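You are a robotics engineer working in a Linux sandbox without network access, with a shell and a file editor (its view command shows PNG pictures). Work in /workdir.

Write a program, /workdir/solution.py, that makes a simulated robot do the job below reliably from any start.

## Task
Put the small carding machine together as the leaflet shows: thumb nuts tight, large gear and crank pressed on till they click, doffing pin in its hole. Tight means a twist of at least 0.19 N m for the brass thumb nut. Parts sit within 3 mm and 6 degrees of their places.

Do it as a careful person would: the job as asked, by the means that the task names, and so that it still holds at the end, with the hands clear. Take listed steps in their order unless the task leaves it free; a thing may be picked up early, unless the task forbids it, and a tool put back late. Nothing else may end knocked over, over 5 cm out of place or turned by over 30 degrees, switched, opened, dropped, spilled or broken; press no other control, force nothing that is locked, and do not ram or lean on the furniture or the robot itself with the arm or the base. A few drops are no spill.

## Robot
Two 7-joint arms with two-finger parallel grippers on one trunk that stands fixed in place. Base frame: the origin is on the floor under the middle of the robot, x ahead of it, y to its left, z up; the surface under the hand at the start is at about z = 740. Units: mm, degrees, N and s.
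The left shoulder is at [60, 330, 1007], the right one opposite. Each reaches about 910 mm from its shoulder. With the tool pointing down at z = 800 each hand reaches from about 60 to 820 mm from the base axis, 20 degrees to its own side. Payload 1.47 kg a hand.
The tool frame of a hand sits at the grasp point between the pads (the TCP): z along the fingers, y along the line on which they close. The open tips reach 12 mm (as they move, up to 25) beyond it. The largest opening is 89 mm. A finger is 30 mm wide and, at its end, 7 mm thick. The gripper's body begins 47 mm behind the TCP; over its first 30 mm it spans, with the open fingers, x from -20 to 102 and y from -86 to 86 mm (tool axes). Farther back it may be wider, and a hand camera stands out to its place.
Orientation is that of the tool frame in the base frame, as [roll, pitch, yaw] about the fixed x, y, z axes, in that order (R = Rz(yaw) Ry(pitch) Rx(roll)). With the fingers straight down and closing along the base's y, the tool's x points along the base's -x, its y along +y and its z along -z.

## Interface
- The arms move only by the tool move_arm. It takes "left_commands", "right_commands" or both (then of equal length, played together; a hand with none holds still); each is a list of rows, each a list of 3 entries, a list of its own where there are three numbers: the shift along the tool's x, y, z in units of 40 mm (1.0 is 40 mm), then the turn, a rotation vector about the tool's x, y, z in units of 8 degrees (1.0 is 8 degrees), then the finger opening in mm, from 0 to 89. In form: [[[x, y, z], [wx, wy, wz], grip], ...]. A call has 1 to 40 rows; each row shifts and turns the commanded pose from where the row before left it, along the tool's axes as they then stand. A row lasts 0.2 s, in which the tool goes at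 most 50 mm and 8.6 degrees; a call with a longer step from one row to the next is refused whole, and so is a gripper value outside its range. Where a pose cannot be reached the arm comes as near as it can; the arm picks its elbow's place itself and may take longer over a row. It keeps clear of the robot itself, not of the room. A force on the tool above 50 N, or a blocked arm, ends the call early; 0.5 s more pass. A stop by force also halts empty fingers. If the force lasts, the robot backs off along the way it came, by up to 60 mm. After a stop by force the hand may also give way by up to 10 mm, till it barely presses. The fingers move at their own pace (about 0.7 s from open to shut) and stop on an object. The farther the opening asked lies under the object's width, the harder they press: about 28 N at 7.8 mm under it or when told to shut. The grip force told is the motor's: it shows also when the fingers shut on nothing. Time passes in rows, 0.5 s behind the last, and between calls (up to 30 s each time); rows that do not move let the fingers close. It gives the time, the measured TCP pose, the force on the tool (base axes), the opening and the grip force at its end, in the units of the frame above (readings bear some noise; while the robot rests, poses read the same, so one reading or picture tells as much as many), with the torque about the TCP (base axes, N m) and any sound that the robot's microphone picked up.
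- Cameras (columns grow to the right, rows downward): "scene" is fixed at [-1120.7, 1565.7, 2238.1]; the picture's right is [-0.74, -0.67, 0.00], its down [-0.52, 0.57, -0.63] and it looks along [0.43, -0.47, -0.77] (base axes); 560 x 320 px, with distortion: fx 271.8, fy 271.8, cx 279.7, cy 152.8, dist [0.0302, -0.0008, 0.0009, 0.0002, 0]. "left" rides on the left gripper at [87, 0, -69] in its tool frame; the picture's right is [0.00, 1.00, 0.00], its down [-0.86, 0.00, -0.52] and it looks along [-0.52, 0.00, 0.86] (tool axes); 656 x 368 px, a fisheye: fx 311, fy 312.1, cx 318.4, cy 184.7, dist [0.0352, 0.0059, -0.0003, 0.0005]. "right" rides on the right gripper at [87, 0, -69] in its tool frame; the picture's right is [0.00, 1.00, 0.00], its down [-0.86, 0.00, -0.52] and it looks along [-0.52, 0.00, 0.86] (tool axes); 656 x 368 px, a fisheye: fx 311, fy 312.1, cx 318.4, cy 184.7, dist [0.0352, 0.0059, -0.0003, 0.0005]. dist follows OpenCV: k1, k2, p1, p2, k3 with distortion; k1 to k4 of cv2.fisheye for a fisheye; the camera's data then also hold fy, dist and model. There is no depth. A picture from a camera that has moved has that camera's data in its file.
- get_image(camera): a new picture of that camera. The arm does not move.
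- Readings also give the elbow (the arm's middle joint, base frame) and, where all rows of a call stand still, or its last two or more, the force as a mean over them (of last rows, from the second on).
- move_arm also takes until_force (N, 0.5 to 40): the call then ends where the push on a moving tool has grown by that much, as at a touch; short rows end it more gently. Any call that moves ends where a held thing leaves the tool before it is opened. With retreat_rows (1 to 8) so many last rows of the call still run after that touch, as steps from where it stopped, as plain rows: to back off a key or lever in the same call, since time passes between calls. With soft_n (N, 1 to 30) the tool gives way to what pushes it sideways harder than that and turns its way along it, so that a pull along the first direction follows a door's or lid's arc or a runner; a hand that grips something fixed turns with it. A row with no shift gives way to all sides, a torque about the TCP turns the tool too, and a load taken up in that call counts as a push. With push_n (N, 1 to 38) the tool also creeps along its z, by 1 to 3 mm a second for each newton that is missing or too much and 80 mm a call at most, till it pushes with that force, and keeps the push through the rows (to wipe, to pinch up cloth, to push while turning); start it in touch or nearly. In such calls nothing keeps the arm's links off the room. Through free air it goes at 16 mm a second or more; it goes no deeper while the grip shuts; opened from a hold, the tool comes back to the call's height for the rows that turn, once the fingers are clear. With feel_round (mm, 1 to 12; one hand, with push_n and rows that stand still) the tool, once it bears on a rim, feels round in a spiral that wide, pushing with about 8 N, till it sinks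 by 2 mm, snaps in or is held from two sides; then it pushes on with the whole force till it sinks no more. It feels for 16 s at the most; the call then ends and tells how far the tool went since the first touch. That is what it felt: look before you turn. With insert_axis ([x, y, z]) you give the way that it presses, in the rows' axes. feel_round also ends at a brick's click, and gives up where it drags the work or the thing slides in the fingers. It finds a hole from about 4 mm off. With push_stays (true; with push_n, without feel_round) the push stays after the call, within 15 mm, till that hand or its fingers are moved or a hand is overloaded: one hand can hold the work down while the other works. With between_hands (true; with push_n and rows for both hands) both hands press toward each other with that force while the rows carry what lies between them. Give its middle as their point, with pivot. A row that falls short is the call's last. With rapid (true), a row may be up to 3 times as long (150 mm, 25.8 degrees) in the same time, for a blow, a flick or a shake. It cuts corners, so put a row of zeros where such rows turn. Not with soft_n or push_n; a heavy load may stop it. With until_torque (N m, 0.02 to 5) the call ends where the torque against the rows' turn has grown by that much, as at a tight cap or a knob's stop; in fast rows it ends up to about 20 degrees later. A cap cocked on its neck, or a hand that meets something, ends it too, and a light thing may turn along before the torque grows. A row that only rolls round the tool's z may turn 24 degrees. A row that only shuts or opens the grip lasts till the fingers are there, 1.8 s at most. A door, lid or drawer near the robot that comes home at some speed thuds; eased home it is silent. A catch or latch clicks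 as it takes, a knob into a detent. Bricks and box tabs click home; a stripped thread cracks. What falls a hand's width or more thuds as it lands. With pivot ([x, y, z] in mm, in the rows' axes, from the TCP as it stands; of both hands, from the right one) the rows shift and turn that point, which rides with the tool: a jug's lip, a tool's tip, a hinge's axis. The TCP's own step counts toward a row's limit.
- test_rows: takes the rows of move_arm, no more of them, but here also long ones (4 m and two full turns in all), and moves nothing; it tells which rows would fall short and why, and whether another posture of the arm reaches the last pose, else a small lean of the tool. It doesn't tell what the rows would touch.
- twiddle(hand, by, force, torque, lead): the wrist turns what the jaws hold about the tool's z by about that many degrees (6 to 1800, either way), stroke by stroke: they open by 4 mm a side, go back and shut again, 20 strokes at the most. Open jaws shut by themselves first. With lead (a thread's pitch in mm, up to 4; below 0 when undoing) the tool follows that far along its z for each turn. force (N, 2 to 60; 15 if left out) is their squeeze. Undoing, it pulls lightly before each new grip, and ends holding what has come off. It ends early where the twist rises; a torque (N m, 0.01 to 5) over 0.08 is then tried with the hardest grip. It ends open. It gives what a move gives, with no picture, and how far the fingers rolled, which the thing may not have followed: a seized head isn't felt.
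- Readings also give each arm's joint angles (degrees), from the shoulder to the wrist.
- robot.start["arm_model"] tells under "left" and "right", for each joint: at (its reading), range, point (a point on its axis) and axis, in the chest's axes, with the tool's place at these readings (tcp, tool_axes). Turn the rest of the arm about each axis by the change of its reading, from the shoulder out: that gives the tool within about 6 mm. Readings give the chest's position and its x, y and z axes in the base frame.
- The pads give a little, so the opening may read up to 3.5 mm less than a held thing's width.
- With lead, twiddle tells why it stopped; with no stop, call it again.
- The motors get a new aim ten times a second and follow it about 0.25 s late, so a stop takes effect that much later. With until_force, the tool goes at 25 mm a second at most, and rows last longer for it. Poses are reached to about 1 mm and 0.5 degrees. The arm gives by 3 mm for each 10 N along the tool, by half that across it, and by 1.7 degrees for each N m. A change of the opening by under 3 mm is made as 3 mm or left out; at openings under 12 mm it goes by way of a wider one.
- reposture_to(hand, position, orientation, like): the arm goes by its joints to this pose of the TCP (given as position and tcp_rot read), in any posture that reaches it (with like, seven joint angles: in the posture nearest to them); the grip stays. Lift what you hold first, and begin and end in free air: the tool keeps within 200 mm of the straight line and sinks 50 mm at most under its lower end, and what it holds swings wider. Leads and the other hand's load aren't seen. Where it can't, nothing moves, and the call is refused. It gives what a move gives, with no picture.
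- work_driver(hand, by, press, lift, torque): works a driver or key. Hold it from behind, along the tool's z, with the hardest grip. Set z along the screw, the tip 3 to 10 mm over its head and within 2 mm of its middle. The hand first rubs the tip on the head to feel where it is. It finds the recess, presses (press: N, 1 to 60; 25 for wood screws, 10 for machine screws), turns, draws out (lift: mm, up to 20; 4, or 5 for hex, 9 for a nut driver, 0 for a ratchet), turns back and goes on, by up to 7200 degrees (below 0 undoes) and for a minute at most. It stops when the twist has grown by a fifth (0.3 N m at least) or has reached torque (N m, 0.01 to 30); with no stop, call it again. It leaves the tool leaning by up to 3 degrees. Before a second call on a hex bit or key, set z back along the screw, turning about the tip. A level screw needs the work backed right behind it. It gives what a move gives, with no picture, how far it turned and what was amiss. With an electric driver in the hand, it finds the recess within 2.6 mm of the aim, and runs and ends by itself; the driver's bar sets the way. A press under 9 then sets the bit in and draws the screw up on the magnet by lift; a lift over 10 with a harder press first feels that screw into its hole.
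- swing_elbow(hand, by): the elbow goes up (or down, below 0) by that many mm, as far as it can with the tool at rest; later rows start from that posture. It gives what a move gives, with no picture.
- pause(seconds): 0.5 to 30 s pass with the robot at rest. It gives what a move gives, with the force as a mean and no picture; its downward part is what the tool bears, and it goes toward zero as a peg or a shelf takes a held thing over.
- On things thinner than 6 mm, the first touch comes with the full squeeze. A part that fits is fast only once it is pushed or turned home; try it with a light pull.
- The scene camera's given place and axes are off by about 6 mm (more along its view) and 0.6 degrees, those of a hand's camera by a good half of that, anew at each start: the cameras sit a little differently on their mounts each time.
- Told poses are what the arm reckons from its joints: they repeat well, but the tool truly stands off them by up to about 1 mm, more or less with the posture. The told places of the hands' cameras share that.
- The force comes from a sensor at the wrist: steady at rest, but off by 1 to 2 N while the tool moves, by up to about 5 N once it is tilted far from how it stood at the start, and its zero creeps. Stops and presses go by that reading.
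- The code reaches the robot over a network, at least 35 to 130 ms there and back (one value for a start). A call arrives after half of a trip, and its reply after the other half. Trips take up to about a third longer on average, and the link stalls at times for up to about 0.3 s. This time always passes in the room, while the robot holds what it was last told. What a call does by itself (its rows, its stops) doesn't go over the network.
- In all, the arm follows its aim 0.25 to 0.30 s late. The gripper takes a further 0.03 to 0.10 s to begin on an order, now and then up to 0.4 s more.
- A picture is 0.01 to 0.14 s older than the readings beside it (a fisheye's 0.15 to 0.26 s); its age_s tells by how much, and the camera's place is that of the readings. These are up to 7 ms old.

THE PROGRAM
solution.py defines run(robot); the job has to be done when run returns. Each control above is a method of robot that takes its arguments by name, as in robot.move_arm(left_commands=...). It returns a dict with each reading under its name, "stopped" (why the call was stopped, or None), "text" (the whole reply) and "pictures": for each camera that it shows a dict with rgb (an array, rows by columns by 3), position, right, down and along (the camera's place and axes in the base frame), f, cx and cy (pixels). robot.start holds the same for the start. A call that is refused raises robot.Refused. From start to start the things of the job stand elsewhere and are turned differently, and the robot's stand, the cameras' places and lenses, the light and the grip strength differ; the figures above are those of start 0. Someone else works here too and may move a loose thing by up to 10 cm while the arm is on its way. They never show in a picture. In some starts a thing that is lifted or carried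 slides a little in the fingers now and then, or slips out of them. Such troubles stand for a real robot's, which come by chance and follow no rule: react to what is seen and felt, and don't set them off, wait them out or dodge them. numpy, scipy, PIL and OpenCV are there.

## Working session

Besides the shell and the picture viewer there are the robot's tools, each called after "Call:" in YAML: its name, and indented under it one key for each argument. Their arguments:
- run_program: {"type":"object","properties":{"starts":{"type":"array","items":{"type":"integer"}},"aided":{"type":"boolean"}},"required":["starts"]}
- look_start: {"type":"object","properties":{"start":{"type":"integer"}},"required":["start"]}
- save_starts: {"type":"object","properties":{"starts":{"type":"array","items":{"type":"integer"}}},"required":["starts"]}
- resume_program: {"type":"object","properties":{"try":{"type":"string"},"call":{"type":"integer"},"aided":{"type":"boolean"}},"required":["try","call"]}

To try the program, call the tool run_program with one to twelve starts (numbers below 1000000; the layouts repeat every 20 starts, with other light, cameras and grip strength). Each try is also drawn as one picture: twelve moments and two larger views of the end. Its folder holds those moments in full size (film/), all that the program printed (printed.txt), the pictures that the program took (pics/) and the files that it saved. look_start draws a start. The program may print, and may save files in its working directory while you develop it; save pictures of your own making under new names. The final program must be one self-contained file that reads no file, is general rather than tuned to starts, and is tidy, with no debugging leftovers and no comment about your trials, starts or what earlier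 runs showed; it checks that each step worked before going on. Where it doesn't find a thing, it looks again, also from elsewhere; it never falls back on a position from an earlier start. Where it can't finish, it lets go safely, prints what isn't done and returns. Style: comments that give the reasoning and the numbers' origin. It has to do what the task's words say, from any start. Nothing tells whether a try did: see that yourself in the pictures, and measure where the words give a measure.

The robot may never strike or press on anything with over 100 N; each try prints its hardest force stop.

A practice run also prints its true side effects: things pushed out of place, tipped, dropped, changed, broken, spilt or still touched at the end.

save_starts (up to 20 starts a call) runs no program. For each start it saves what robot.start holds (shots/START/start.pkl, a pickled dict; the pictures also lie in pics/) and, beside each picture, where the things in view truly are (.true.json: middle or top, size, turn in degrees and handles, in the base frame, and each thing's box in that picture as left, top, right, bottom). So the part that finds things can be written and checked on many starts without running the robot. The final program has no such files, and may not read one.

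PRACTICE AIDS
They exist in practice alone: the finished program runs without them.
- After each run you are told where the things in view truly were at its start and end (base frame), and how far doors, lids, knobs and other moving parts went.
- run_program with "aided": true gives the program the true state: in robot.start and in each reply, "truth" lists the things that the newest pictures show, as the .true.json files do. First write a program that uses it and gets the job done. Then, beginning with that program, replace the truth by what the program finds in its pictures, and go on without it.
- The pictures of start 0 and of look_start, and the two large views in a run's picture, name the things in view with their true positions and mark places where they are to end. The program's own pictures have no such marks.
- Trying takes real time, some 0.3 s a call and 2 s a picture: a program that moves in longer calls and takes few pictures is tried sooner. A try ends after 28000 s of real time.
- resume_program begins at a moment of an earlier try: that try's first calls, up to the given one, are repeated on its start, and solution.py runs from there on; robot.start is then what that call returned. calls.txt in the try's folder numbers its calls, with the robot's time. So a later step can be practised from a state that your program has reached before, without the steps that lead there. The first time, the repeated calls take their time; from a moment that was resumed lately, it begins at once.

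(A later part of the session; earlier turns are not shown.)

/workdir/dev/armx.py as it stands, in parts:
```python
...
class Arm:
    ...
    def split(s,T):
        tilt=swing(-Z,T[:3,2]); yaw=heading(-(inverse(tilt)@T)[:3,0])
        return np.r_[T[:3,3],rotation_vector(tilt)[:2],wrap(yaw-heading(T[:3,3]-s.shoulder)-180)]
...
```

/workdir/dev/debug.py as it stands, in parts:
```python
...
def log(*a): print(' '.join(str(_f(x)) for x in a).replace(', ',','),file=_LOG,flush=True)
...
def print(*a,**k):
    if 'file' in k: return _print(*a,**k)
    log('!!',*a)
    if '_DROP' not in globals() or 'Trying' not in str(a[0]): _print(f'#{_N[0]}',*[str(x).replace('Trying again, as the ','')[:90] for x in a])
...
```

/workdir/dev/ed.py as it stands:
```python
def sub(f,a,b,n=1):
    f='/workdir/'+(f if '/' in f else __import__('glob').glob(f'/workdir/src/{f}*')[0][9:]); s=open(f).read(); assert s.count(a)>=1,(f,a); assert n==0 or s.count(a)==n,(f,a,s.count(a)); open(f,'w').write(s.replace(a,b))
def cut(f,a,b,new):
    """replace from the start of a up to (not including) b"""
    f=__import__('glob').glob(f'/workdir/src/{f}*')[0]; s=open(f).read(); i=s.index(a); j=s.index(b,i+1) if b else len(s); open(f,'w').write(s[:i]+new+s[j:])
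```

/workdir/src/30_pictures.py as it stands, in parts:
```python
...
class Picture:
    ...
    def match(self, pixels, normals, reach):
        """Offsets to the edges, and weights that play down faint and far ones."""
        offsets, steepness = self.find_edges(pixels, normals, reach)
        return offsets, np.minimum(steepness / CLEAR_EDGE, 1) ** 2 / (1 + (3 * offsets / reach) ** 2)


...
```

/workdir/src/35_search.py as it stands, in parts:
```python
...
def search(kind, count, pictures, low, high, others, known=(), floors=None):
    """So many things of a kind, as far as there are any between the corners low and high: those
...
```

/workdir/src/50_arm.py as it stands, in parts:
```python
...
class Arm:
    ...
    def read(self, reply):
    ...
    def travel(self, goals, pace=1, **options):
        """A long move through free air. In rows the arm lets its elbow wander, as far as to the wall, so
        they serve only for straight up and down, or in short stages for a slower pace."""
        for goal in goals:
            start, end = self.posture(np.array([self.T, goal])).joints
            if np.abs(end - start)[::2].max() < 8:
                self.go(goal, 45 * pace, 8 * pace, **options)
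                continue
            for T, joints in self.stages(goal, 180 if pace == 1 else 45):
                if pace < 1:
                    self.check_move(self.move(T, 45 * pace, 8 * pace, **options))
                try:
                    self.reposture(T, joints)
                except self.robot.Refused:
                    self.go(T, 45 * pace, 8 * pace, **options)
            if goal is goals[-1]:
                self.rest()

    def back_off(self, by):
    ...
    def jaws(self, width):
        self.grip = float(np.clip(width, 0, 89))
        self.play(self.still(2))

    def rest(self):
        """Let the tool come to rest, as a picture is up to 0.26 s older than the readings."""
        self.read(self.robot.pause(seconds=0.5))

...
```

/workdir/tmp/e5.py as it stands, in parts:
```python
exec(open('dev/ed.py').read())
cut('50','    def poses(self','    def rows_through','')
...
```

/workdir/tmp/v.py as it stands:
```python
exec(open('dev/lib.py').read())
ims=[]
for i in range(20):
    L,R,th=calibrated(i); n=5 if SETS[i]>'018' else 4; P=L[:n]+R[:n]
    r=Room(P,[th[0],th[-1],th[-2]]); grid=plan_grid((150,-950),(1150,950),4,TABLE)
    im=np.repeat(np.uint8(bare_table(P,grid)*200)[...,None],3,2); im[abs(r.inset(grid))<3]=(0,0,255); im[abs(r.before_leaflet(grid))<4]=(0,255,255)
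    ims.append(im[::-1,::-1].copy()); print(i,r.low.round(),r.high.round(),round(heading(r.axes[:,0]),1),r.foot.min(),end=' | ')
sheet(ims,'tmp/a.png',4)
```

```bash
cd /workdir; cat dev/debug.py; cat dev/l.sh; cat dev/v.py; cat dev/lib.py | head -90; cat tmp/p.py; ls runs | tail -14; ls runs/025_start112
```

```text
# ---- development only ----
import pickle as _pk, base64 as _b64, time as _time, zlib as _zl, traceback as _tb
_LOG=open('log.txt','w'); _PICS=open('pics.stream','wb'); _N=[globals().get('_N0',0)]; _NP=[0]; _JOB=[]; _T0=_time.time()
def _f(x):
    if isinstance(x,np.ndarray) and x.shape==(4,4): return f'<{np.round(x[:3,3],1).tolist()} hx{heading(x[:3,0]):.1f} z{np.round(x[:3,2],3).tolist()}>'
    if isinstance(x,(np.ndarray,float,np.floating)): return np.round(x,2).tolist()
    if isinstance(x,(list,tuple)) and x and isinstance(x[0],(float,np.floating)): return np.round(x,2).tolist()
    return x
def log(*a): print(' '.join(str(_f(x)) for x in a).replace(', ',','),file=_LOG,flush=True)
class _Spy:
    def __init__(s,robot):
        s._r=robot; s.start=robot.start; s.Refused=robot.Refused
        if _STATE: s.start=dict(robot.pause(seconds=0.5)); _N[0]+=1; s.start['pictures']={k:dict(right=X,down=Y,along=Z,position=X) for k in('left','right')}
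    def __getattr__(s,name):
        def call(**k):
            _N[0]+=1
            try: r=getattr(s._r,name)(**k)
            except s.Refused as e: log(f'  #{_N[0]} {name} REFUSED',e); raise
            side=k.get('hand') or k.get('camera') or ('right' if 'right_commands' in k and 'left_commands' not in k else 'left' if 'left_commands' in k else getattr(s,'_side') if '_side' in s.__dict__ else 'left')
            s._side=side
            opts={a:(len(b) if 'commands' in a else _f(b)) for a,b in k.items() if a not in('hand','camera','position','orientation','like','insert_axis')}
            extra=[l for l in r['text'].split('\n') if l and not l.startswith(('left_','right_','chest','t:','stops so far')) and 'joints allow' not in l]
            if name in('get_image',): log(f'  #{_N[0]} image {side} P{_NP[0]}',r.get(side+'_position'))
            elif side+'_position' in r: log(f'  #{_N[0]} t{r["t"]:.0f} {side[0]} {name[:5]}',*[f'{a[:7]}={b}' for a,b in opts.items()],r[side+'_position'],r[side+'_tcp_rot'],'F',r[side+'_ft_force'],'M',r[side+'_wrist_torque'],'w',r[side+'_width'],r[side+'_grip_force'],'q',[round(q) for q in r[side+'_joint angles']],'ely',round(r[side+'_elbow'][1]),*[e.replace('stopped in row','STOP').replace('the force on the tool changed by as much as was asked; the commanded pose now lies on the row','touch').replace("'s line, as far along as the tool got",'')[:260] for e in extra])
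            else: log(f'  #{_N[0]} {name}',*extra)
            if 'left_commands' in k and 'right_commands' in k: log('        r',r['right_position'],r['right_tcp_rot'],'F',r['right_ft_force'],'M',r['right_wrist_torque'],'w',r['right_width'],'q',[round(q) for q in r['right_joint angles']],'ely',round(r['right_elbow'][1]))
            return r
        return call
def _spylook(s):
    data=s.robot.get_image(camera=s.side)['pictures'][s.side]; c=dict(data); c['rgb']=cv2.imencode('.png',data['rgb'])[1]; j=_JOB[0]
    c.update(tcp=(s.T[:3,3],s.T[:3,:3]),hand=s.side,width=s.width,v2=1,mount=s.mount,tint=s.tint,call=_N[0],things=[(t.kind.name,t.T,t.seat is not None) for t in j.things],held=j.things.index(s.held) if s.held in j.things else None)
    _pk.dump(c,_PICS); _PICS.flush(); p=Picture(data,s.T,s.width,s.mount,s.tint); p.number=_NP[0]; _NP[0]+=1
    return p
Arm.look=_spylook
def checkpoint(job,step):
    st=dict(things=[(t.kind.name,t.T,t.seat,t.worth) for t in job.things],room=job.room.__dict__,known=job.frame_known_to and job.frame_known_to.side,
        arms={a.side:dict(mount=a.mount,grip=a.grip,tint=a.tint) for a in job.arms},step=step,call=_N[0])
    _pk.dump(st,open(f'state_{_N[0]}.pkl','wb')); log(f'== STEP {step} {"frame" if step==0 else "end" if step>len(SEATS) else SEATS[step-1].name} call {_N[0]} real {_time.time()-_T0:.0f} cpu {_time.process_time():.0f}')
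def restore(job,st):
    job.things=[]
    for n,T,seat,w in st['things']: t=Thing(KINDS[n].shape,T,KINDS[n],w); t.seat=seat; job.things.append(t)
    job.frame,job.trays=job.things[0],job.things[1:3]; job.room=Room.__new__(Room); job.room.__dict__.update(st['room'])
    for a in job.arms:
        a.__dict__.update(st['arms'][a.side])
        if a.mount[0,3]<50: a.mount=pose((87,0,-69),Rotation.from_euler('xyz',(-31.13,0,90),degrees=True).as_matrix())@a.mount
    job.frame_known_to={a.side:a for a in job.arms}.get(st['known']); return st['step']
def _trace(cls,name,after,before=None):
    f=getattr(cls,name)
    def g(s,*a,**k):
        b=before(s,*a) if before else None; r=f(s,*a,**k); after(s,r,b,*a); return r
    setattr(cls,name,g)
def _d(A,B): return np.r_[A[:3,3]-B[:3,3],rotation_vector(A@inverse(B))].round(1)
_trace(Inspector,'refit',lambda s,r,b,t,P,*a: log('refit',t.kind.name,r,t.T,'by',_d(t.T,b),'w',t.worth,[worth(t.kind,t.T,[p],s.others(t)) for p in P]),lambda s,t,*a:t.T)
_trace(Inspector,'fit_frame',lambda s,r,b,arm,P: log('frame',arm.side,r,s.frame.T,'by',_d(s.frame.T,b),'w',s.frame.worth),lambda s,*a:s.frame.T)
_trace(Inspector,'find_parts',lambda s,r,b,*a: [log('found',t.kind.name,t.T,t.worth) for t in s.things if t.seat is None]+[log('mount',a.mount[:3,3],Rotation.from_matrix(a.mount[:3,:3]).as_euler('xyz',degrees=True)) for a in s.arms]+[log('room',s.room.low,s.room.high,s.room.foot.min())])
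def _hold(s,r,b,arm):
    D=arm.hold@inverse(b); p=[0,0,finger_tip(arm.width)-5]; bl=r.blinds.pop(); ag=[agreement(arm.held.shape,arm.T@h,[r],within=2) for h in (b,arm.hold)]; r.blinds.append(bl)
    log('hold',arm.held.kind.name,apply(D,p)-p,rotation_vector(D),'agree',ag,'frame',agreement(FRAME,s.frame.T,[r],s.others(s.frame)))
_trace(Assembler,'check_hold',_hold,lambda s,arm:arm.hold)
_trace(Assembler,'fetch',lambda s,r,b,seat: log('fetched',seat.name,r.arm.side,'final',r.grasp.final,'tilt',tilt_of(r.arm.T),'goal',r.goal))
_ins=Assembler.insert
def _insert(s,seat,move):
    arm=move.arm; rd=arm.read; last=[None]
    def read(reply):
        r=rd(reply)
        if arm.held:
            d=_d(inverse(s.frame.T)@arm.held.T,inverse(s.frame.T)@move.goal)
            if np.linalg.norm(d[:3])<seat.lead+12: log('     rel',d)
        return r
    arm.read=read
    try: return _ins(s,seat,move)
    finally: del arm.read
Assembler.insert=_insert
_conf=Assembler.inspect
def _confirm(s,seat):
    global worth
    w=worth; t=s.placed[0]
    def spy(k,T,P,o):
        v=w(k,T,P,o)
        if k is t.kind: log('confirm',k.name,_d(inverse(s.frame.T)@T,t.seat),'w',v)
        return v
    worth=spy
    try: return _conf(s,seat)
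    finally: worth=w
Assembler.inspect=_confirm
_print=print
def print(*a,**k):
    if 'file' in k: return _print(*a,**k)
    log('!!',*a)
    if '_DROP' not in globals() or 'Trying' not in str(a[0]): _print(f'#{_N[0]}',*[str(x).replace('Trying again, as the ','')[:90] for x in a])
_RNG=np.random.default_rng(); _DROPPED=set()
def _drops():
    tr=Arm.travel
    def travel(s,goals,pace=1,**o):
        t=s.held
        if t and not o and t.seat is None and t.kind.name!='frame' and id(t) not in _DROPPED:
            _DROPPED.add(id(t))
            if _RNG.random()<_DROP.get(t.kind.name,_DROP['']):
                P=[(n,T) for n,(A,B) in enumerate(zip([s.T,*goals],goals)) for T in s.path(A,B,45,8)]; k=int(_RNG.integers(0,len(P))); a=max(k-3,0)
                if a: tr(s,goals[:P[a][0]]+[P[a][1]],pace)
                R=s.rows_through(([T for n,T in P]+[P[-1][1]]*3)[a+(a>0):k+3])
                for r in R[-3:]: r[2]=min(89,s.width+14)
                s.play(R); s.rest(); log('!! DROP',t.kind.name,t.T,'in frame',apply(inverse(_JOB[0].frame.T),t.middle)); s.jaws(0)
                raise Trouble('dropped '+t.kind.name)
        return tr(s,goals,pace,**o)
    Arm.travel=travel
def run(robot):
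    if '_DROP' in globals(): _drops()
    robot=_Spy(robot); job=Assembler(robot); _JOB.append(job)
    steps=[job.place_frame]+[functools.partial(job.build,seat) for seat in SEATS]; k=0
    try:
        if _STATE: k=restore(job,_pk.loads(_zl.decompress(_b64.b64decode(_STATE))))
        else: job.survey()
        while k<min(len(steps),globals().get('_UNTIL',99)):
            checkpoint(job,k)
            try: job.attempt(steps[k])
            except Trouble as e:
                if '_DROP' not in globals() or k<10: raise
                print('SKIPPED step',k,e); job.recover()
            k+=1
        checkpoint(job,k); print('done',k)
        for a in job.arms: job.park(a)
    except (Trouble,robot.Refused) as e: print('STOPPED at step',k,e)
    except Exception: log(_tb.format_exc()); print('CRASH',_tb.format_exc()[-140:])
#!/bin/bash
# l.sh RUN FROM TO : log lines between two call numbers, compact
f=$(ls -d /workdir/runs/$1*|head -1)/log.txt
awk -v a=$2 -v b=$3 '{ if (match($0,/^  #[0-9]+/)) n=substr($0,4,RLENGTH-3)+0; if (n>=a && n<=b) print }' $f | sed -e 's/move_ [a-z_]*=/mv/' -e 's/; the commanded pose is now the measured one//' -e 's/ (\(left\|right\) hand)//' -e 's/\.0\b//g' | if [ -z "$4" ]; then sed -e 's/ M \[[^]]*\]//' -e 's/ ely -*[0-9]*//' | grep -v ' image '; else cat; fi | cut -c1-${W:-230}
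"""v.py RUN p1 p2 ... : pictures with the believed things drawn in -> tmp/a.png"""
exec(open('/workdir/dev/lib.py').read())
a=sys.argv[1:]; ims=[]; S=None; draw=True; z=float(os.environ.get('Z',0.98))
for x in a:
    if x=='raw': draw=False; continue
    if 'start' in x: S=stream(x); continue
    c=S[int(x)]; p=topic(c); th=[Thing(KINDS[n].shape,T) for n,T,s in c['things']]
    items=[(t.shape,t.T) for t,(n,_,_) in zip(th,c['things']) if n!='tray'] if draw else []
    im=np.clip(p.raw,0,255).astype(np.uint8)[:,:,::-1].copy(); im=cv2.resize(im,None,fx=z,fy=z,interpolation=cv2.INTER_CUBIC)
    for sh,T in items:
        for u,v in (p.outline(sh,T,th)[2]+.5)*z-.5: cv2.circle(im,(int(u*16),int(v*16)),6,(255,255,0),-1,cv2.LINE_AA,4)
    cv2.putText(im,f'P{x} #{c["call"]}',(4,14),0,.5,(0,0,255),2); ims.append(im)
sheet(ims,'tmp/a.png',min(len(ims),int(os.environ.get('C',2))))
import glob,pickle,sys,os
os.chdir('/workdir')
_src=''.join(open(f).read() for f in sorted(glob.glob('/workdir/src/*.py')))
exec(compile(_src,'all','exec'))
def overlay(pic,items,crop=None,zoom=3,others=(),size=None):
    im=np.clip(pic.rgb,0,255).astype(np.uint8)[:,:,::-1]; pts=[]
    for sh,T in items: pts.append(pic.outline(sh,T,others)[2])
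    allp=np.concatenate(pts)
    if crop is None:
        c=pic.project(apply(items[0][1],items[0][0].middle)) if not len(allp) else (allp.min(0)+allp.max(0))/2
        h=30 if not len(allp) else (allp.max(0)-allp.min(0)).max()/2+8
        crop=(c[0]-h,c[1]-h,2*h,2*h)
    if size: zoom=size/crop[2]
    M=np.array([[zoom,0,-crop[0]*zoom],[0,zoom,-crop[1]*zoom]],float)
    im=cv2.warpAffine(im,M,(int(round(crop[2]*zoom)),int(round(crop[3]*zoom))),flags=cv2.INTER_CUBIC)
    for k,p in enumerate(pts):
        for u,v in (p-crop[:2])*zoom: cv2.circle(im,(int(u*16),int(v*16)),12,[(255,255,0),(255,0,255),(0,255,0)][k%3],-1,cv2.LINE_AA,4)
    return im
def sheet(ims,name,cols=4):
    h=max(i.shape[0] for i in ims); w=max(i.shape[1] for i in ims); rows=-(-len(ims)//cols)
    out=np.zeros((rows*h,cols*w,3),np.uint8)
    for k,i in enumerate(ims): out[k//cols*h:k//cols*h+i.shape[0],k%cols*w:k%cols*w+i.shape[1]]=i
    cv2.imwrite(name,out)
def survey(path,mounts=None):
    return [Picture(c,pose(*c['tcp']),c['width'],np.eye(4) if mounts is None else mounts[c['hand']]) for c in pickle.load(open(path,'rb'))]
def dimfit(make,dims,Ts,pics,sig,mount=None,reaches=(8,6,4,3,3,2,2,1.5,1.5),others=(),dsig=3):
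    """joint fit of named dims, poses of several instances (in own frame, prior sig) and maybe the mount"""
    names=list(dims); d0=np.array([dims[n] for n in names],float); nd=len(names); x=np.zeros(nd+6*len(Ts)+6)
    prior=np.concatenate([np.full(nd,float(dsig)),np.tile(sig,len(Ts)),[20,20,20,3,3,3] if mount is not None else np.full(6,1e-6)]).astype(float)
    M0=[inverse(p.told)@p.camera for p in pics] if mount is None else [mount]*len(pics)
    mk=lambda v: make(**dict(zip(names,v)))
    for reach in reaches:
        sh=mk(d0+x[:nd]); shs=[mk(d0+x[:nd]+1e-4*np.eye(nd)[k]) for k in range(nd)]; H=np.diag(1/prior**2); g=-x/prior**2; res=[]
        for p,m in zip(pics,M0):
            p.remount(m@nudge(x[-6:]))
            for i,T0 in enumerate(Ts):
                o=nd+6*i; T=T0@nudge(x[o:o+6]); rows,P,uv,n=p.outline(sh,T,others)
                if not len(P): continue
                off,st=p.find_edges(uv,n,reach); J=np.zeros((len(P),len(x))); e=apply(inverse(T),p.eye)
                f=lambda q:((q-uv)*n).sum(1)/1e-4
                for k in range(nd):
                    E=shs[k].outline(e)
                    if len(E)==len(sh.outline(e)): J[:,k]=f(p.project(apply(T,E[rows,:3])))
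                for k in range(6):
                    dx=1e-4*np.eye(6)[k]
                    J[:,o+k]=f(p.project(apply(T0@nudge(x[o:o+6]+dx),P))); J[:,k-6]=f(p.project(apply(T,P),p.told@m@nudge(x[-6:]+dx)))
                w=np.minimum(st/15,1)**2/(1+(off/(reach/3))**2)/0.5**2
                H+=J.T@(J*w[:,None]); g+=J.T@(w*off); res.append(off[st>10])
        x+=np.linalg.solve(H,g)
    for p,m in zip(pics,M0): p.remount(m@nudge(x[-6:]))
    sd=np.sqrt(np.diag(np.linalg.inv(H)))
    print(' '.join(f'{n}={v:.1f}'+('?' if s>0.3 else '') for n,v,s in zip(names,d0+x[:nd],sd)),'| med',np.round(np.median(abs(np.concatenate(res))),2))
    Ts=[T@nudge(x[nd+6*i:nd+6*i+6]) for i,T in enumerate(Ts)]
    for T in Ts: print('   ',np.round(T[:3,3],1),np.round(heading(T[:3,0]),1),np.round(angle_between(T[:3,2],Z),1))
    if mount is not None: mount=mount@nudge(x[-6:]); print('mount',np.round(mount[:3,3],2),np.round(rotation_vector(mount),2))
    return dict(zip(names,d0+x[:nd])),Ts,mount
def ortho(p,T,x0,x1,y0,y1,res,grid=10):
    xx,yy=np.meshgrid(np.arange(x0,x1,res),np.arange(y1,y0,-res))
    im=np.clip(p.sample(p.project(apply(T,np.stack([xx,yy,xx*0],-1)))),0,255).astype(np.uint8)[:,:,::-1].copy()
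    for x in range(int(np.ceil(x0/grid))*grid,x1,grid):
        u=int(round((x-x0)/res)); cv2.line(im,(u,0),(u,8),(255,255,0),1)
        if x%(2*grid)==0: cv2.putText(im,str(x),(u-8,20),0,0.35,(255,255,0),1)
    for y in range(int(np.ceil(y0/grid))*grid,y1,grid):
        v=int(round((y1-y)/res)); cv2.line(im,(0,v),(8,v),(255,255,0),1)
        if y%(2*grid)==0: cv2.putText(im,str(y),(10,v+4),0,0.35,(255,255,0),1)
    return im
def stream(run):
    d=glob.glob(f'/workdir/runs/{run}*')[0]; f=open(d+'/pics.stream','rb'); out=[]
    while True:
        try: c=pickle.load(f)
        except EOFError: break
        out.append(c)
    return out
NOM=pose((87,0,-69),Rotation.from_euler('xyz',(-31.13,0,90),degrees=True).as_matrix())
def newmount(m): return NOM@m if m[0,3]<50 else m
def topic(c,mount=None):
    c=dict(c); c['rgb']=cv2.imdecode(c['rgb'],1); p=Picture(c,pose(*c['tcp']),c['width'],newmount(c['mount'] if mount is None else mount),c.get('tint')); p.raw=c['rgb']; p.things=c.get('things'); p.side=c['hand']; return p
np.set_printoptions(suppress=True,precision=2,linewidth=200)
SETS=['017_start%d'%n for n in (20,21,22,23,24)]+['019_start45']+['017_start26','017_start27','019_start48','017_start29']+['018_start%d'%n for n in range(30,40)]
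def dataset(i):
    P=[topic(c) for c in stream(SETS[i])[:20]]; d=glob.glob(f'/workdir/runs/{SETS[i]}')[0]
    for s in('left','right'):
        Q=[p for p in P if p.side==s]; t=table_tint(Q[:5 if SETS[i]>'018' else 4])
        for p in Q: p.tint=t
    return [p for p in P if p.side=='left'],[p for p in P if p.side=='right'],pickle.load(open(d+'/truth.pkl','rb'))
KIND=dict(frame=('FRAME',0),block=('BLOCK',0),pan=('PAN',0),roller=('ROLLER',0),drum=('DRUM',0),rail=('RAIL',0),post=('POST',0),gear=('SMALL_GEAR',0),packing=('BRUSH',0),pin=('PIN',0),nut=('NUT',0))
def truth_things(tr):
    out=[]
    for t in tr:
        k=[k for k in KIND if k in t['name']][0]; sh=globals()[KIND[k][0]]; R=turn(Z,t['yaw'])
exec(open('dev/lib.py').read())
import time,types
def bench(i,place=True):
    st=pickle.load(open(f'shots/{i}/start.pkl','rb')); b=Assembler(types.SimpleNamespace(start=st)); c=pickle.load(open(f'tmp/full{i}.pkl','rb'))
    for a in b.arms: a.T=down(300,380*a.outward,1250,180)
    b.things=[Thing(KINDS[k].shape,KINDS[k].levelled(T),KINDS[k],w) for k,T,w in c['things']]; b.frame=b.things[0]; b.trays=b.things[1:3]
    b.room=Room.__new__(Room); b.room.__dict__.update(c['room'])
    if place: b.frame.T=b.frame_place()
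    return b
if __name__=='__main__' and len(sys.argv)>1:
  for i in map(int,sys.argv[1:]):
    b=bench(i,False); out=[]; t0=time.time()
    G=b.frame_place(); out.append(f'{b.frame.T[:2,3].round()} {heading(b.frame.T[:3,0]):.0f}>{G[:2,3].round()} {heading(G[:3,0]):.0f}')
    if not np.less(gap(G,b.frame.T),(15,6)).all():
        try: b.plan_carry(G)
        except Trouble: out.append('NOCARRY')
    b.frame.T=G
    for seat in SEATS:
        plans=[(b.plan_direct(t,seat),t) for t in b.loose(seat.name)]
        (m,c),t=min(plans,key=lambda p:p[0][1])
        for k in range(3):
            t1=time.time(); m,c=b.plan_next(t,seat)
            if m and m.grasp.final: out.append(f'{seat.name[:2]}{m.arm.side[0]}{c:.0f}' if c>4.5 or k or (m.arm.side=='right')!=(seat.name[:2] in 'drrosmlacr') else '.'); break
            out.append(f'{seat.name[:2].upper()}[t{angle_between(t.T[2,:3],t.kind.rests[0][2,:3]):.0f}'+(f' {m.arm.side[0]}{c:.0f} {tilt_of(t.T@m.grasp.T):.0f}>{tilt_of(m.goal@m.grasp.put):.0f} {m.goal[0,3]:.0f},{m.goal[1,3]:.0f}' if m else ' NONE')+f' {time.time()-t1:.0f}s]')
            if not m: break
            t.T=m.goal
        t.seat=seat.T; b.move_frame(b.frame.T)
    print(i,' '.join(out).replace('. ','.'),round(time.time()-t0),flush=True)
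024_start110
024_start111
025_start112
025_start113
025_start114
025_start115
025_start116
025_start117
025_start118
025_start119
025_start121
025_start125
025_start126
025_start130
calls.txt
film
film.png
log.txt
pics
pics.stream
printed.txt
solution.py
state_105.pkl
state_138.pkl
state_171.pkl
state_250.pkl
state_283.pkl
state_317.pkl
state_67.pkl
```

```bash
cd /workdir; python3 - <<'E'
exec(open('dev/ed.py').read())
sub('50','''            if goal is goals[-1]:
                self.rest()
''','''            if goal is goals[-1]:
                self.jaws(self.grip)
''')
E
for s in 112 113 114 116; do echo "== $s"; grep -nE '^!!|^==' runs/025_start$s/log.txt | cut -c1-150 | tail -22; done
```

```text
== 112
95:== STEP 0 frame call 67 real 260 cpu 35
138:== STEP 1 block call 105 real 360 cpu 38
181:== STEP 2 block call 138 real 424 cpu 41
224:== STEP 3 block call 171 real 483 cpu 43
242:!! Trying again,as the fingers did not close on the block.
319:== STEP 4 block call 250 real 614 cpu 56
362:== STEP 5 pan call 283 real 663 cpu 58
407:== STEP 6 drum call 317 real 717 cpu 59
441:!! DROP drum <[612.9,-40.2,905.4] hx-4.7 z[-0.082,-0.997,-0.0]> in frame [64.7,-36.02,165.39]
443:!! Trying again,as dropped drum.
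472:!! Trying again,as the drum has shifted in the fingers.
499:!! Trying again,as the right arm did not get through: stopped in row 5 (right hand): the held thing left the tool; the commanded pose is now the m
597:!! Trying again,as no drum was found.
690:!! Trying again,as no drum was found.
781:!! STOPPED at step 6 no drum was found
== 113
88:== STEP 0 frame call 60 real 239 cpu 32
133:== STEP 1 block call 100 real 334 cpu 34
176:== STEP 2 block call 133 real 396 cpu 37
193:!! Trying again,as the fingers met something on their way to the block.
227:!! DROP block <[426.0,-75.4,908.2] hx93.4 z[0.73,0.127,-0.672]> in frame [-79.64,-88.2,160.84]
229:!! Trying again,as dropped block.
306:== STEP 3 block call 241 real 648 cpu 77
351:== STEP 4 block call 275 real 719 cpu 80
371:!! Trying again,as no way was found to grip the block.
388:!! Trying again,as no way was found to grip the block.
405:!! STOPPED at step 4 no way was found to grip the block
== 114
91:== STEP 0 frame call 63 real 304 cpu 58
130:== STEP 1 block call 97 real 398 cpu 61
173:== STEP 2 block call 130 real 461 cpu 65
216:== STEP 3 block call 163 real 523 cpu 69
260:== STEP 4 block call 197 real 626 cpu 77
282:!! DROP block <[465.7,124.5,849.9] hx-0.1 z[-0.002,0.002,1.0]> in frame [-19.52,61.0,120.87]
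284:!! Trying again,as dropped block.
328:!! Trying again,as no way for the left arm.
364:!! Trying again,as no way for the left arm.
400:!! STOPPED at step 4 no way for the left arm
== 116
95:== STEP 0 frame call 67 real 271 cpu 37
161:== STEP 1 block call 124 real 454 cpu 54
178:!! DROP block <[593.1,75.0,880.0] hx45.8 z[-0.003,0.007,1.0]> in frame [32.58,98.24,151.0]
180:!! Trying again,as dropped block.
225:== STEP 2 block call 171 real 585 cpu 80
256:== STEP 3 block call 192 real 627 cpu 82
262:!! Trying again,as no way was found to grip the block.
423:!! STOPPED at step 3 it was tried too often
```

```bash
cd /workdir; W=190 dev/l.sh 025_start112 335 400 1 | sed -e 's/ M \[[^]]*\]//' -e 's/ q \[[^]]*\]//' -e 's/ ely -*[0-9]*//' | cut -c1-200
```

```text
  #335 image right P67 None
refit drum True <[673.8,-522.7,800] hx-90.2 z[-1,0.004,0]> by [0.4,0.2,0.4,-0,-0.1,0.8] w 0.5 [0.4,0.52]
  #336 t566 r mv17 [567.7,-469.3,825.1] [114.3,-5.1,11] F [-0.8,2.4,-0.3] w 19.6 0
  #337 image right P68 None
refit drum True <[673.6,-523.2,799.9] hx-90.4 z[-1,0.007,0]> by [-0.2,-0.5,-0.1,0,0,-0.2] w 0.5 [0.41,0.6,0.47]
  #338 t567 r mv3 [573.6,-489.3,815.2] [114.8,-5.1,10.5] F [-0.5,2.4,-0.7] w 19.6 0
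  #339 t569 r mv7 until_f=5 [576.6,-508.5,806.6] [114.3,-5,10.5] F [-0.8,2.3,-0.5] w 19.6 0.1
  #340 t570 r mv2 [576.4,-508.5,806.4] [114.3,-5.1,10.5] F [-1.2,2.3,-0.4] w 8 28.4
  #341 t572 r mv9 until_f=15 [576.7,-508.1,840.7] [114.2,-4.9,10.6] F [-0.8,2.6,-4.8] w 8 27.6
fetched drum right final True tilt 65.89 goal <[607,-18.6,818] hx0 z[0.001,-1,0]>
  #342 t574 r mv6 [579.5,-446.3,894.6] [114.5,-4.7,24.6] F [-0.9,2.3,-3.7] w 8 27.6
  #343 t576 r mv6 [585.3,-322.1,899.8] [114.2,-4.7,53.3] F [-1.2,2.4,-2.1] w 8 27.7
  #344 t578 r mv6 [589.4,-198.7,905.8] [114.3,-5.3,82.2] F [-1.5,1.7,-0.8] w 8 27.8
  #345 t580 r mv3 [590.9,-136.5,911.6] [114.4,-4.9,96.2] F [-5.3,-1.1,6.7] w 22.4 0.8
  #346 t581 r pause seconds=0.5 [590.9,-135.8,911.9] [114.3,-5,96.2] F [-5,-0.6,6.4] w 22.4 0.6
!! DROP drum <[612.9,-40.2,905.4] hx-4.7 z[-0.082,-0.997,-0]> in frame [64.7,-36.02,165.39]
  #347 t582 r mv2 [591.2,-136.2,910.7] [114.5,-5.3,96.3] F [-4.1,-0.2,6] w 9.4 27.9
!! Trying again,as dropped drum.
  #348 t584 r mv10 until_f=15 [592.5,-136.9,948.5] [114.6,-4.9,96.3] F [-1,1.9,-0.6] w 9.4 27.8
  #349 t600 r mv20 until_f=8 [575.1,-507.2,947.4] [114.6,-5.1,10.3] F [-0.5,2.5,-4.6] w 9.4 27.9
  #350 t601 r mv2 [576.3,-508.8,948.5] [114.6,-5.1,10.3] F [-0.7,2.3,-4.6] w 9.4 28.1
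  #351 t607 r mv32 until_f=8.5 [576.8,-508,837.3] [114,-5.5,10.3] F [-0.9,2.4,-2.4] w 9.4 27.8 STOP 26: touch
  #352 t608 r mv2 [577.1,-508.4,836.8] [114.6,-5,10.2] F [-1.1,2.9,-1.4] w 13.3 0.9
  #353 t610 r mv5 [568.1,-468.2,855.8] [114.7,-5.1,10.4] F [-1,2.6,-1] w 13.3 0.4
  #354 t613 r mv12 [546.4,-18.1,950] [179.9,0.1,-52.4] F [-0.8,0.4,-0.9] w 13.3 0
  #355 image right P69 None
  #356 t619 r mv23 [547.3,-19.1,949.6] [179.8,0,117.5] F [-0.4,0.7,-0.9] w 13.3 0.1
  #357 image right P70 None
frame right True <[547.1,-18.7,740] hx0.3 z[0,0,1]> by [0.1,-0.1,-0,-0,0,0.3] w 0.69
  #358 t623 r mv14 [660.1,-522.4,987.1] [180,0.3,17] F [-0.2,0.7,-0.8] w 13.3 0.1
  #359 image right P71 None
  #360 t626 r mv10 [659.7,-523.4,987.4] [-179.8,-0.2,-52.5] F [-0.2,0.5,-0.7] w 13.3 0.1
  #361 image right P72 None
refit drum True <[609.8,-541.2,804] hx-141.4 z[-0.624,0.781,-0.037]> by [-64,-18,-27.8,-0.3,-1.6,-50.7] w 0.36 [0.32,0.39]
  #362 t636 r mv12 [576.7,-432.3,830.4] [123.9,-8.9,-41.6] F [0.3,1.4,-3.1] w 19.2 0
  #363 image right P73 None
refit drum True <[609.6,-540.1,802] hx-140.7 z[-0.632,0.773,-0.056]> by [-0.2,1.1,-2,-0.8,-0.7,0.6] w 0.41 [0.38,0.45,0.37]
  #364 t638 r mv4 [565.3,-447.8,813.1] [124,-9.6,-40.7] F [0.4,1.5,-2.9] w 19.2 0.1
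  #365 t640 r mv7 until_f=5 [554.3,-462.8,800.6] [123.8,-10.2,-40.7] F [0.6,1.7,-3] w 19.2 0.1
  #366 t641 r mv2 [554.3,-462.8,801] [123.9,-10.2,-40.7] F [0.5,1.5,-1.4] w 7.7 27.7
  #367 t643 r mv9 until_f=15 [554.5,-462.5,835.9] [123.8,-9.9,-40.7] F [0.3,1.6,-7.2] w 7.7 28.1
fetched drum right final True tilt 56.77 goal <[607.1,-18.4,818] hx0.3 z[0.005,-1,0]>
  #368 t651 r mv35 [602.4,-113.8,904.6] [124,-6.3,99.7] F [-0.9,1.8,-1.3] w 7.7 28.4
  #369 t653 r mv2 [600.9,-112,907.6] [124.6,-6.9,100.4] F [-1,1.4,-1.4] w 7.7 27.6
  #370 image right P74 None
hold drum [-0.47,-0.09,0.18] [-0,-0.96,-0.08] agree [0.33,0.61] frame 0.69
!! Trying again,as the drum has shifted in the fingers.
  #371 t656 r mv10 until_f=15 [601.1,-113.4,947.2] [124.6,-6.9,100.4] F [-0.7,1.5,-0.9] w 7.7 28.2
  #372 t672 r mv30 until_f=8 [555,-462.5,946] [123.9,-10.6,-39.8] F [0.3,1.6,-6.9] w 7.7 28.3
  #373 t673 r swing by=150 [554.4,-462.7,946] [123.9,-10.4,-40.2] F [0.4,1.7,-7.1] w 7.7 28.1 right hand out of reach,approached as fa
  #374 t674 r pause seconds=0.5 [554.5,-462.4,945.9] [123.8,-10.4,-40.2] F [0.4,1.8,-7.1] w 7.7 28.1
  #375 t681 r mv32 until_f=8.1 [556.7,-461.5,800.7] [123.7,-11.7,-39.8] F [0.7,1.9,-6] w 7.7 28.5 STOP 32: touch
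  #376 t682 r mv2 [556.6,-461.5,800.7] [123.7,-11.6,-39.8] F [0.6,1.8,-2.9] w 14 0
  #377 t684 r mv5 [576.2,-429.2,825.2] [123.7,-11.6,-39.8] F [0.5,1.7,-2.9] w 14 0.1
  #378 t687 r mv11 [548.4,-18.7,950.9] [179.9,0.1,-52.4] F [0.1,0.8,-0.8] w 14 0.1
  #379 image right P75 None
  #380 t692 r mv23 [546.7,-18.9,950.7] [179.9,0,117.5] F [-0.3,0.6,-0.9] w 14 0
  #381 image right P76 None
frame right True <[547.6,-18.5,740] hx0.3 z[0,0,1]> by [0.5,0.2,0,-0,-0,-0] w 0.75
  #382 t697 r mv16 [603.9,-527.9,960.7] [-180,0.4,15.1] F [-0.1,0.6,-0.8] w 14 0
  #383 image right P77 None
  #384 t700 r mv10 [602.9,-526.8,961.8] [-179.9,-0.1,-54.9] F [-0.1,0.9,-0.7] w 14 0.1
  #385 image right P78 None
refit drum True <[611.5,-539.6,803.5] hx-142.3 z[-0.611,0.79,-0.052]> by [-0.7,-1.2,0.1,0.9,1,-1.8] w 0.46 [0.48,0.45]
  #386 t707 r mv14 [580.9,-430.6,827.4] [124.2,-9.9,-42.7] F [0.3,1.5,-2.9] w 14 0
  #387 image right P79 None
refit drum True <[610.5,-538.8,801.4] hx-142.5 z[-0.609,0.792,-0.041]> by [-1,0.8,-2.1,0.5,0.4,-0.2] w 0.44 [0.5,0.41,0.36]
  #388 t708 r mv3 [568.6,-445.4,814.3] [124,-8.9,-42.2] F [0.5,1.8,-3] w 14 0.1
  #389 t710 r mv7 until_f=5 [557.2,-460.2,802.6] [124,-8.9,-42.6] F [0.5,1.7,-3] w 14 0.1
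  #390 t712 r mv2 [557,-460.1,802.5] [123.8,-9.1,-42.6] F [0.2,2.2,-3] w 7.7 27.6
  #391 t714 r mv9 until_f=15 [557.9,-460.4,837.3] [123.9,-9.3,-42.6] F [0.5,1.5,-7.2] w 7.7 28
fetched drum right final True tilt 56.6 goal <[607.6,-18.2,818] hx0.3 z[0.005,-1,0]>
  #392 t716 r mv32 [558.8,-453,907] [123.7,-9.2,-39.6] F [0.5,1.8,-3.2] w 0 22.3 STOP 5: the held thing left the tool
!! Trying again,as the right arm did not get through: stopped in row 5: the held thing left the tool.
  #393 t717 r mv2 [558.8,-453.1,907.3] [123.7,-9.3,-39.6] F [0.5,1.8,-2.9] w 11.9 0
  #394 t720 r mv11 until_f=10 [579.7,-421.8,931] [123.7,-9.3,-39.6] F [0.5,1.4,-2.9] w 11.9 0.1
  #395 t724 r mv13 [605.9,-531.3,949.6] [179.8,0.1,-120.4] F [-0.1,0.6,-0.8] w 11.9 0.1
  #396 image right P80 None
  #397 t728 r mv14 [606.6,-532.8,949.8] [179.7,-0.1,-20.3] F [0.1,0.8,-0.7] w 11.9 0
  #398 image right P81 None
  #399 t731 r mv14 [606.6,-532.3,950.1] [179.9,0,79.8] F [0,0.7,-0.8] w 11.9 0.2
  #400 image right P82 None
refit drum False <[606.2,-518.2,789.5] hx0 z[0,-1,0]> by [0,0,0,0,0,0] w 0.44 [0.07,0.07,0.06]
```

```bash
cd /workdir; W=170 dev/l.sh 025_start113 132 320 1 | grep -E '^!!|^refit|^hold|^confirm|==|^fetched|image|STOP' | cut -c1-170 | awk '/image/{printf "%s:%s ", $1,$4; next} {print ""; print}' | grep -v '^$'
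```

```text
#133:P29 
confirm block [0.2,-0.2,-0.4,0.2,-0,0.3] w 0.59
confirm block [0.2,-0.1,-0.7,0.6,0.5,0.6] w 0.59
== STEP 2 block call 133 real 396 cpu 37
#137:P30 #141:P31 
refit block True <[445.8,270.7,745.6] hx90.8 z[-0,-0,1]> by [-0.9,0.5,0.3,1.1,0.7,0.8] w 0.49 [0.43,0.46]
#145:P32 
refit block True <[446.3,270.8,745.9] hx90.3 z[-0,-0,1]> by [0.5,0,0.3,0,-0,-0.5] w 0.53 [0.44,0.53,0.57]
  #147 t269 l mv7 until_f=5 [446.6,271,791.9] [-179.8,0.2,90.1] F [-0.1,0,-0.4] M [0,0,0] w 36.4 0.1 q [-123,-7,132,145,10,31,91] ely 292 STOP 5: touch
!! Trying again,as the fingers met something on their way to the block.
#153:P33 #157:P34 #161:P35 #165:P36 
refit block True <[474.3,283,767.5] hx87.4 z[-0,-0,-1]> by [28,12.3,21.6,-3.6,-180,0] w 0.53 [0.49,0.56]
#169:P37 
refit block True <[474.2,283.1,767.4] hx87.2 z[-0,-0,-1]> by [-0.1,0.1,-0.1,0,-0,-0.2] w 0.56 [0.5,0.52,0.63]
fetched block left final False tilt 0.22 goal <[419,-150,752.4] hx90 z[1,-0,0]>
!! DROP block <[426,-75.4,908.2] hx93.4 z[0.73,0.127,-0.672]> in frame [-79.64,-88.2,160.84]
!! Trying again,as dropped block.
#183:P38 #187:P39 #191:P40 
refit block True <[405.1,37.3,759.3] hx-98.9 z[-0.988,0.154,0]> by [-28.9,111.4,19.3,64.9,-75.8,-75.8] w 0.51 [0.59,0.33,0.55]
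#195:P41 #199:P42 #203:P43 #207:P44 
refit block True <[456.9,210.6,746.4] hx90.4 z[-0,-0,1]> by [-0.1,0.3,0.1,0.2,0.9,0.1] w 0.53 [0.48,0.55]
#211:P45 
refit block True <[456.7,210.6,745.9] hx90.4 z[-0,0,1]> by [-0.2,0.1,-0.5,-0,-0,-0.1] w 0.55 [0.47,0.54,0.63]
fetched block left final True tilt 0.5 goal <[573.4,75.4,802.2] hx-179.9 z[0,-0,1]>
#219:P46 
hold block [-0.77,-0.06,-0.24] [0,-2.78,-0.02] agree [0.64,0.73] frame 0.74
  #221 t416 l mv10 until_f=3.5 [572.6,74.9,857.3] [-180,-2.8,0.2] F [-0.7,-0.1,-1.4] M [0.02,0,-0.01] w 24.8 27.6 q [-126,-28,149,104,16,51,16] ely 203 STOP 7: touch
#229:P47 #233:P48 #237:P49 #241:P50 
confirm block [0.4,-0.5,0.2,-0,-0,-0.7] w 0.53
confirm block [0.5,-0.5,-0.1,0.2,1.7,-1.2] w 0.56
== STEP 3 block call 241 real 648 cpu 77
#250:P51 #254:P52 #256:P53 #258:P54 
refit block True <[426.6,165.2,746] hx164.9 z[-0,-0,1]> by [0.1,0.7,-0.2,1.7,-1.1,0.2] w 0.55 [0.48,0.62]
#260:P55 
refit block True <[426.5,165,745.5] hx165.4 z[-0,-0,1]> by [-0.1,-0.2,-0.4,0,0,0.5] w 0.53 [0.46,0.57,0.53]
fetched block right final True tilt 0.22 goal <[493.3,-46.1,802.2] hx0.6 z[0,-0,1]>
#266:P56 
hold block [-0.34,-0.01,-0.17] [0.01,-0.17,0.04] agree [0.61,0.69] frame 0.72
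#273:P57 #275:P58 
confirm block [0.1,0.2,0.1,-0.4,0.3,-0.1] w 0.51
confirm block [-0.1,0.1,-0.4,-0.9,2.4,-0.2] w 0.57
== STEP 4 block call 275 real 719 cpu 80
#280:P59 #284:P60 #288:P61 #292:P62 
refit block True <[403.6,37.3,759.6] hx-97 z[-0.993,0.122,0]> by [-1.5,-0,0.3,0,0,1.9] w 0.5 [0.44,0.52]
!! Trying again,as no way was found to grip the block.
#294:P63 #298:P64 #302:P65 #306:P66 
refit block True <[381.3,40.2,759.3] hx82.5 z[0.991,-0.131,0]> by [-22.3,2.9,-0.3,-0,0,179.4] w 0.51 [0.48,0.53]
!! Trying again,as no way was found to grip the block.
#308:P67 #312:P68 #316:P69 #320:P70 
refit block True <[381.6,40.1,759.1] hx82.6 z[0.992,-0.128,-0]> by [0.3,-0.1,-0.2,0,0,0.2] w 0.49 [0.46,0.53]
!! STOPPED at step 4 no way was found to grip the block
```

```bash
cd /workdir; W=200 dev/l.sh 025_start113 143 150 1; python3 dev/v.py 025_start113 raw 32 35 37 62
```

```text
  #143 t265 l swing by=150 [446.2,270.2,824.7] [179.6,0.2,91.1] F [-0.2,0.2,-0.3] M [-0.03,-0.02,0.01] w 36.4 0.1 q [-124,2,132,145,-2,36,101] ely 328 left hand out of reach,approached as far as the a
  #144 t266 l pause seconds=0.5 [446.2,270.2,824.7] [179.6,0.2,91.1] F [-0.2,0.2,-0.2] M [-0.03,-0.04,0.01] w 36.4 0.1 q [-124,2,132,145,-2,36,101] ely 328
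  #145 image left P32 None
refit block True <[446.3,270.8,745.9] hx90.3 z[-0,-0,1]> by [0.5,0,0.3,0,-0,-0.5] w 0.53 [0.44,0.53,0.57]
  #146 t268 l mv3 [445.5,271.3,802.7] [-179.7,0.1,90.1] F [0.1,0,-0.4] M [0.01,0.02,0.01] w 36.4 0.1 q [-123,-4,132,145,6,33,94] ely 305
  #147 t269 l mv7 until_f=5 [446.6,271,791.9] [-179.8,0.2,90.1] F [-0.1,0,-0.4] M [0,0,0] w 36.4 0.1 q [-123,-7,132,145,10,31,91] ely 292 STOP 5: touch
!! Trying again,as the fingers met something on their way to the block.
  #148 t270 l mv2 [446.7,271,791.9] [-179.8,0.2,90.1] F [0.1,0.2,-0.4] M [-0.02,0.02,0.01] w 42.4 0 q [-123,-7,132,145,10,31,91] ely 292
  #149 t273 l mv11 until_f=10 [446.2,270,837.1] [-179.9,-0.3,90.6] F [-0.1,0.2,-0.7] M [-0.03,-0.01,-0.01] w 42.4 0.1 q [-120,4,129,144,-5,39,103] ely 339
  #150 t276 l mv11 [512.3,14.4,950.6] [-179.9,0.1,49.7] F [-0.1,0,-0.3] M [-0.01,0,0] w 42.4 0.2 q [-113,-20,142,98,13,66,76] ely 214
```

View /workdir/tmp/a.png

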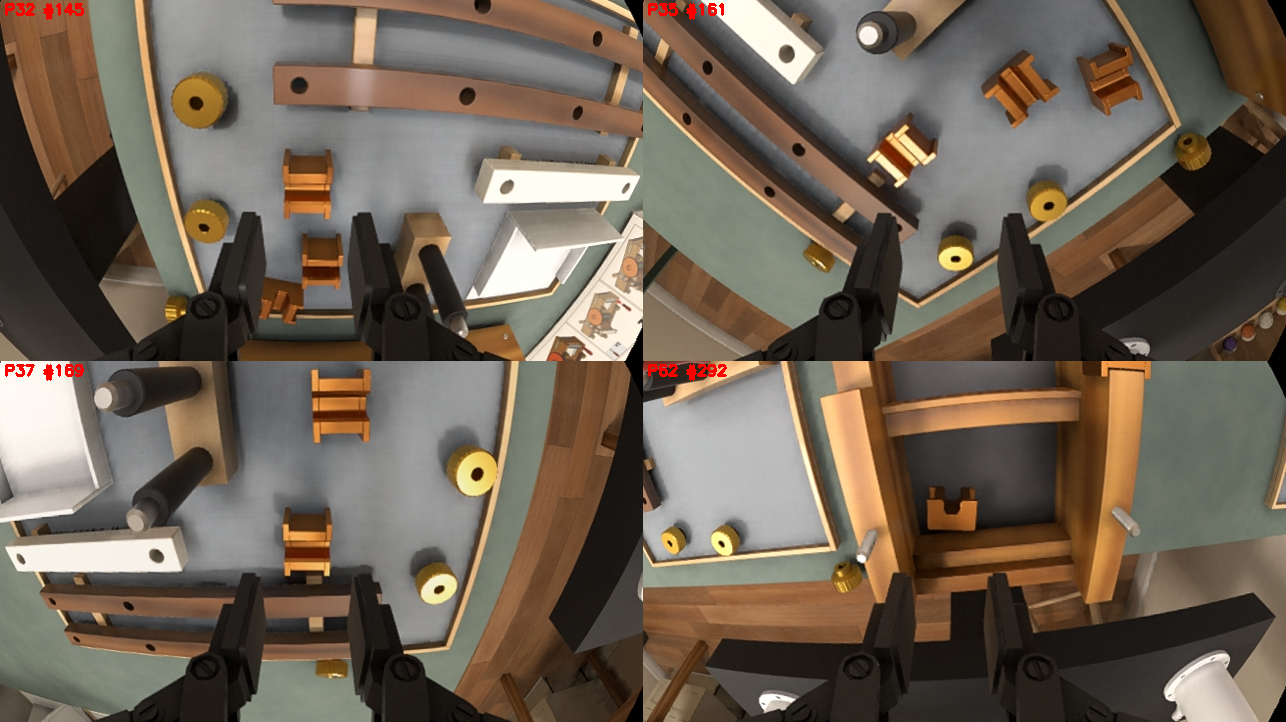

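```bash
cd /workdir; cat > tmp/sl.py <<'E'
import glob,re,sys
for d in sorted(glob.glob('runs/02[0-9]_*')+glob.glob('runs/0[3-9][0-9]_*')):
    if sys.argv[1:] and not any(a in d for a in sys.argv[1:]): continue
    try: L=open(d+'/log.txt').read().split('\n')
    except: continue
    n=0; last=None; out=[]
    for i,l in enumerate(L):
        m=re.match(r'  #(\d+) t(\d+) (.) .*?(\[[-\d.,]+\]) (\[[-\d.,]+\]) F',l)
        if m:
            cur=m
            w=re.search(r' w ([\d.]+) ([\d.]+)',l)
            if 'until_f=15' in l and i+1<len(L): lift=(int(m[2]),m[4])
            if 'left the tool' in l: out.append(f'#{m[1]} {last} dt={int(m[2])-lift[0]} {lift[1]}->{m[4]} {l[l.find("STOP"):][:9]} {"LIFT" if "until_f=15" in l else ""}')
        if l.startswith('fetched'): n+=1; last=l.split()[1]
        if l.startswith('hold'):
            v=re.findall(r'\[([-\d.,]+)\]',l); a,b=[list(map(float,x.split(','))) for x in v[:2]]
            if max(map(abs,a))>2 or max(map(abs,b))>5: out.append('slide '+l[5:70])
    print(d[5:],n,'carries'); [print('     ',o) for o in out]
E
python3 tmp/sl.py | cut -c1-150
```

```text
020_start60 6 carries
      slide block [-2.62,0.08,1.95] [-0.09,-0.7,0.03] agree [0.35,0.5] frame 
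      #197 drum dt=237 [444.0,61.4,820.9]->[534.0,-30.9,917.0] STOP 14 ( 
020_start63 0 carries
      #95 None dt=0 [462.7,-32.7,825.9]->[462.7,-32.7,825.9] STOP 1 (r LIFT
020_start69 1 carries
020_start74 8 carries
      slide block [0.95,0.47,2.25] [0.06,-2.64,0.18] agree [0.25,0.6] frame 0
      #153 block dt=156 [437.5,51.6,821.2]->[463.0,111.8,885.3] STOP 9 (l 
      slide pan [0.02,0.87,4.21] [0.75,-0.28,0.05] agree [0.19,0.68] frame 0.
      slide drum [1.47,0.06,-2.05] [0.01,3.26,0.16] agree [0.09,0.21] frame 0
      #291 drum dt=408 [437.5,51.6,821.2]->[491.8,-411.8,845.0] STOP 12 ( 
021_start80 16 carries
      slide drum [-3.13,-0.26,0.88] [-0.05,-4.89,0.0] agree [0.2,0.48] frame 
      slide roller [-2.3,0.04,0.58] [0.0,-6.02,0.17] agree [0.25,0.46] frame 
021_start83 7 carries
      slide block [-2.13,0.05,1.96] [0.08,-1.6,-0.1] agree [0.51,0.61] frame 
      #255 roller dt=-29 [535.9,-33.0,950.0]->[438.0,-40.9,917.1] STOP 17 ( 
021_start94 17 carries
      #252 roller dt=-11 [535.9,-33.0,950.0]->[486.1,419.9,818.4] STOP 6 (l 
      #276 rail dt=30 [535.9,-33.0,950.0]->[484.5,420.2,931.1] STOP 4 (l 
      slide nut [0.81,-0.09,-2.33] [-0.02,2.83,-0.0] agree [0.29,0.64] frame 
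022_start80 0 carries
023_start80 7 carries
      #522 large dt=13 [379.0,-315.1,818.9]->[444.7,-156.2,849.0] STOP 11 ( 
      slide large gear [2.05,0.11,-0.02] [0.03,0.37,-0.0] agree [0.45,0.75] f
024_start100 7 carries
      slide block [-0.61,0.05,4.94] [-0.01,-2.18,0.04] agree [0.51,0.78] fram
      #241 drum dt=0 [531.8,-33.9,924.5]->[531.8,-33.9,924.5] STOP 4 (r LIFT
024_start101 0 carries
024_start102 22 carries
      slide roller [0.32,-0.1,-0.01] [-0.0,-6.27,-0.12] agree [0.37,0.54] fra
024_start103 20 carries
      #162 block dt=0 [374.3,268.4,800.9]->[374.3,268.4,800.9] STOP 5 (l LIFT
      slide drum [-2.2,-0.22,-0.05] [0.02,-0.59,-0.17] agree [0.51,0.73] fram
      #621 post dt=4 [422.6,278.3,866.9]->[475.0,179.5,928.8] STOP 18 ( 
024_start104 24 carries
      slide block [0.14,0.0,-0.03] [0.04,5.74,-0.04] agree [0.55,0.68] frame 
      #299 roller dt=8 [559.8,-432.3,818.1]->[491.5,-154.3,912.2] STOP 38 ( 
024_start105 0 carries
024_start106 0 carries
024_start107 21 carries
      slide roller [-0.86,-0.07,-0.39] [-0.0,-5.53,0.0] agree [0.39,0.7] fram
      #355 nut dt=3 [339.0,402.0,813.9]->[391.8,346.4,933.6] STOP 8 (l 
024_start108 0 carries
024_start109 3 carries
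024_start110 0 carries
024_start111 0 carries
025_start112 8 carries
      #392 drum dt=2 [557.9,-460.4,837.3]->[558.8,-453.0,907.0] STOP 5 (r 
025_start113 4 carries
025_start114 7 carries
025_start115 28 carries
      slide roller [0.11,0.33,-0.12] [0.03,-5.92,0.28] agree [0.44,0.61] fram
      #940 brush dt=2 [569.3,379.9,821.4]->[569.1,371.9,873.6] STOP 4 (l 
025_start116 12 carries
025_start117 9 carries
      #266 block dt=0 [681.0,249.7,811.2]->[681.0,249.7,811.2] STOP 9 (l LIFT
025_start118 33 carries
      slide roller [-2.62,0.07,1.48] [0.01,-5.38,0.02] agree [0.38,0.67] fram
025_start119 0 carries
025_start121 9 carries
      #379 roller dt=4 [535.9,-197.9,813.0]->[501.5,22.2,915.5] STOP 15 ( 
025_start125 0 carries
025_start126 12 carries
025_start130 13 carries
      slide block [-0.97,-0.03,6.79] [0.02,-1.82,-0.04] agree [0.48,0.75] fra
```

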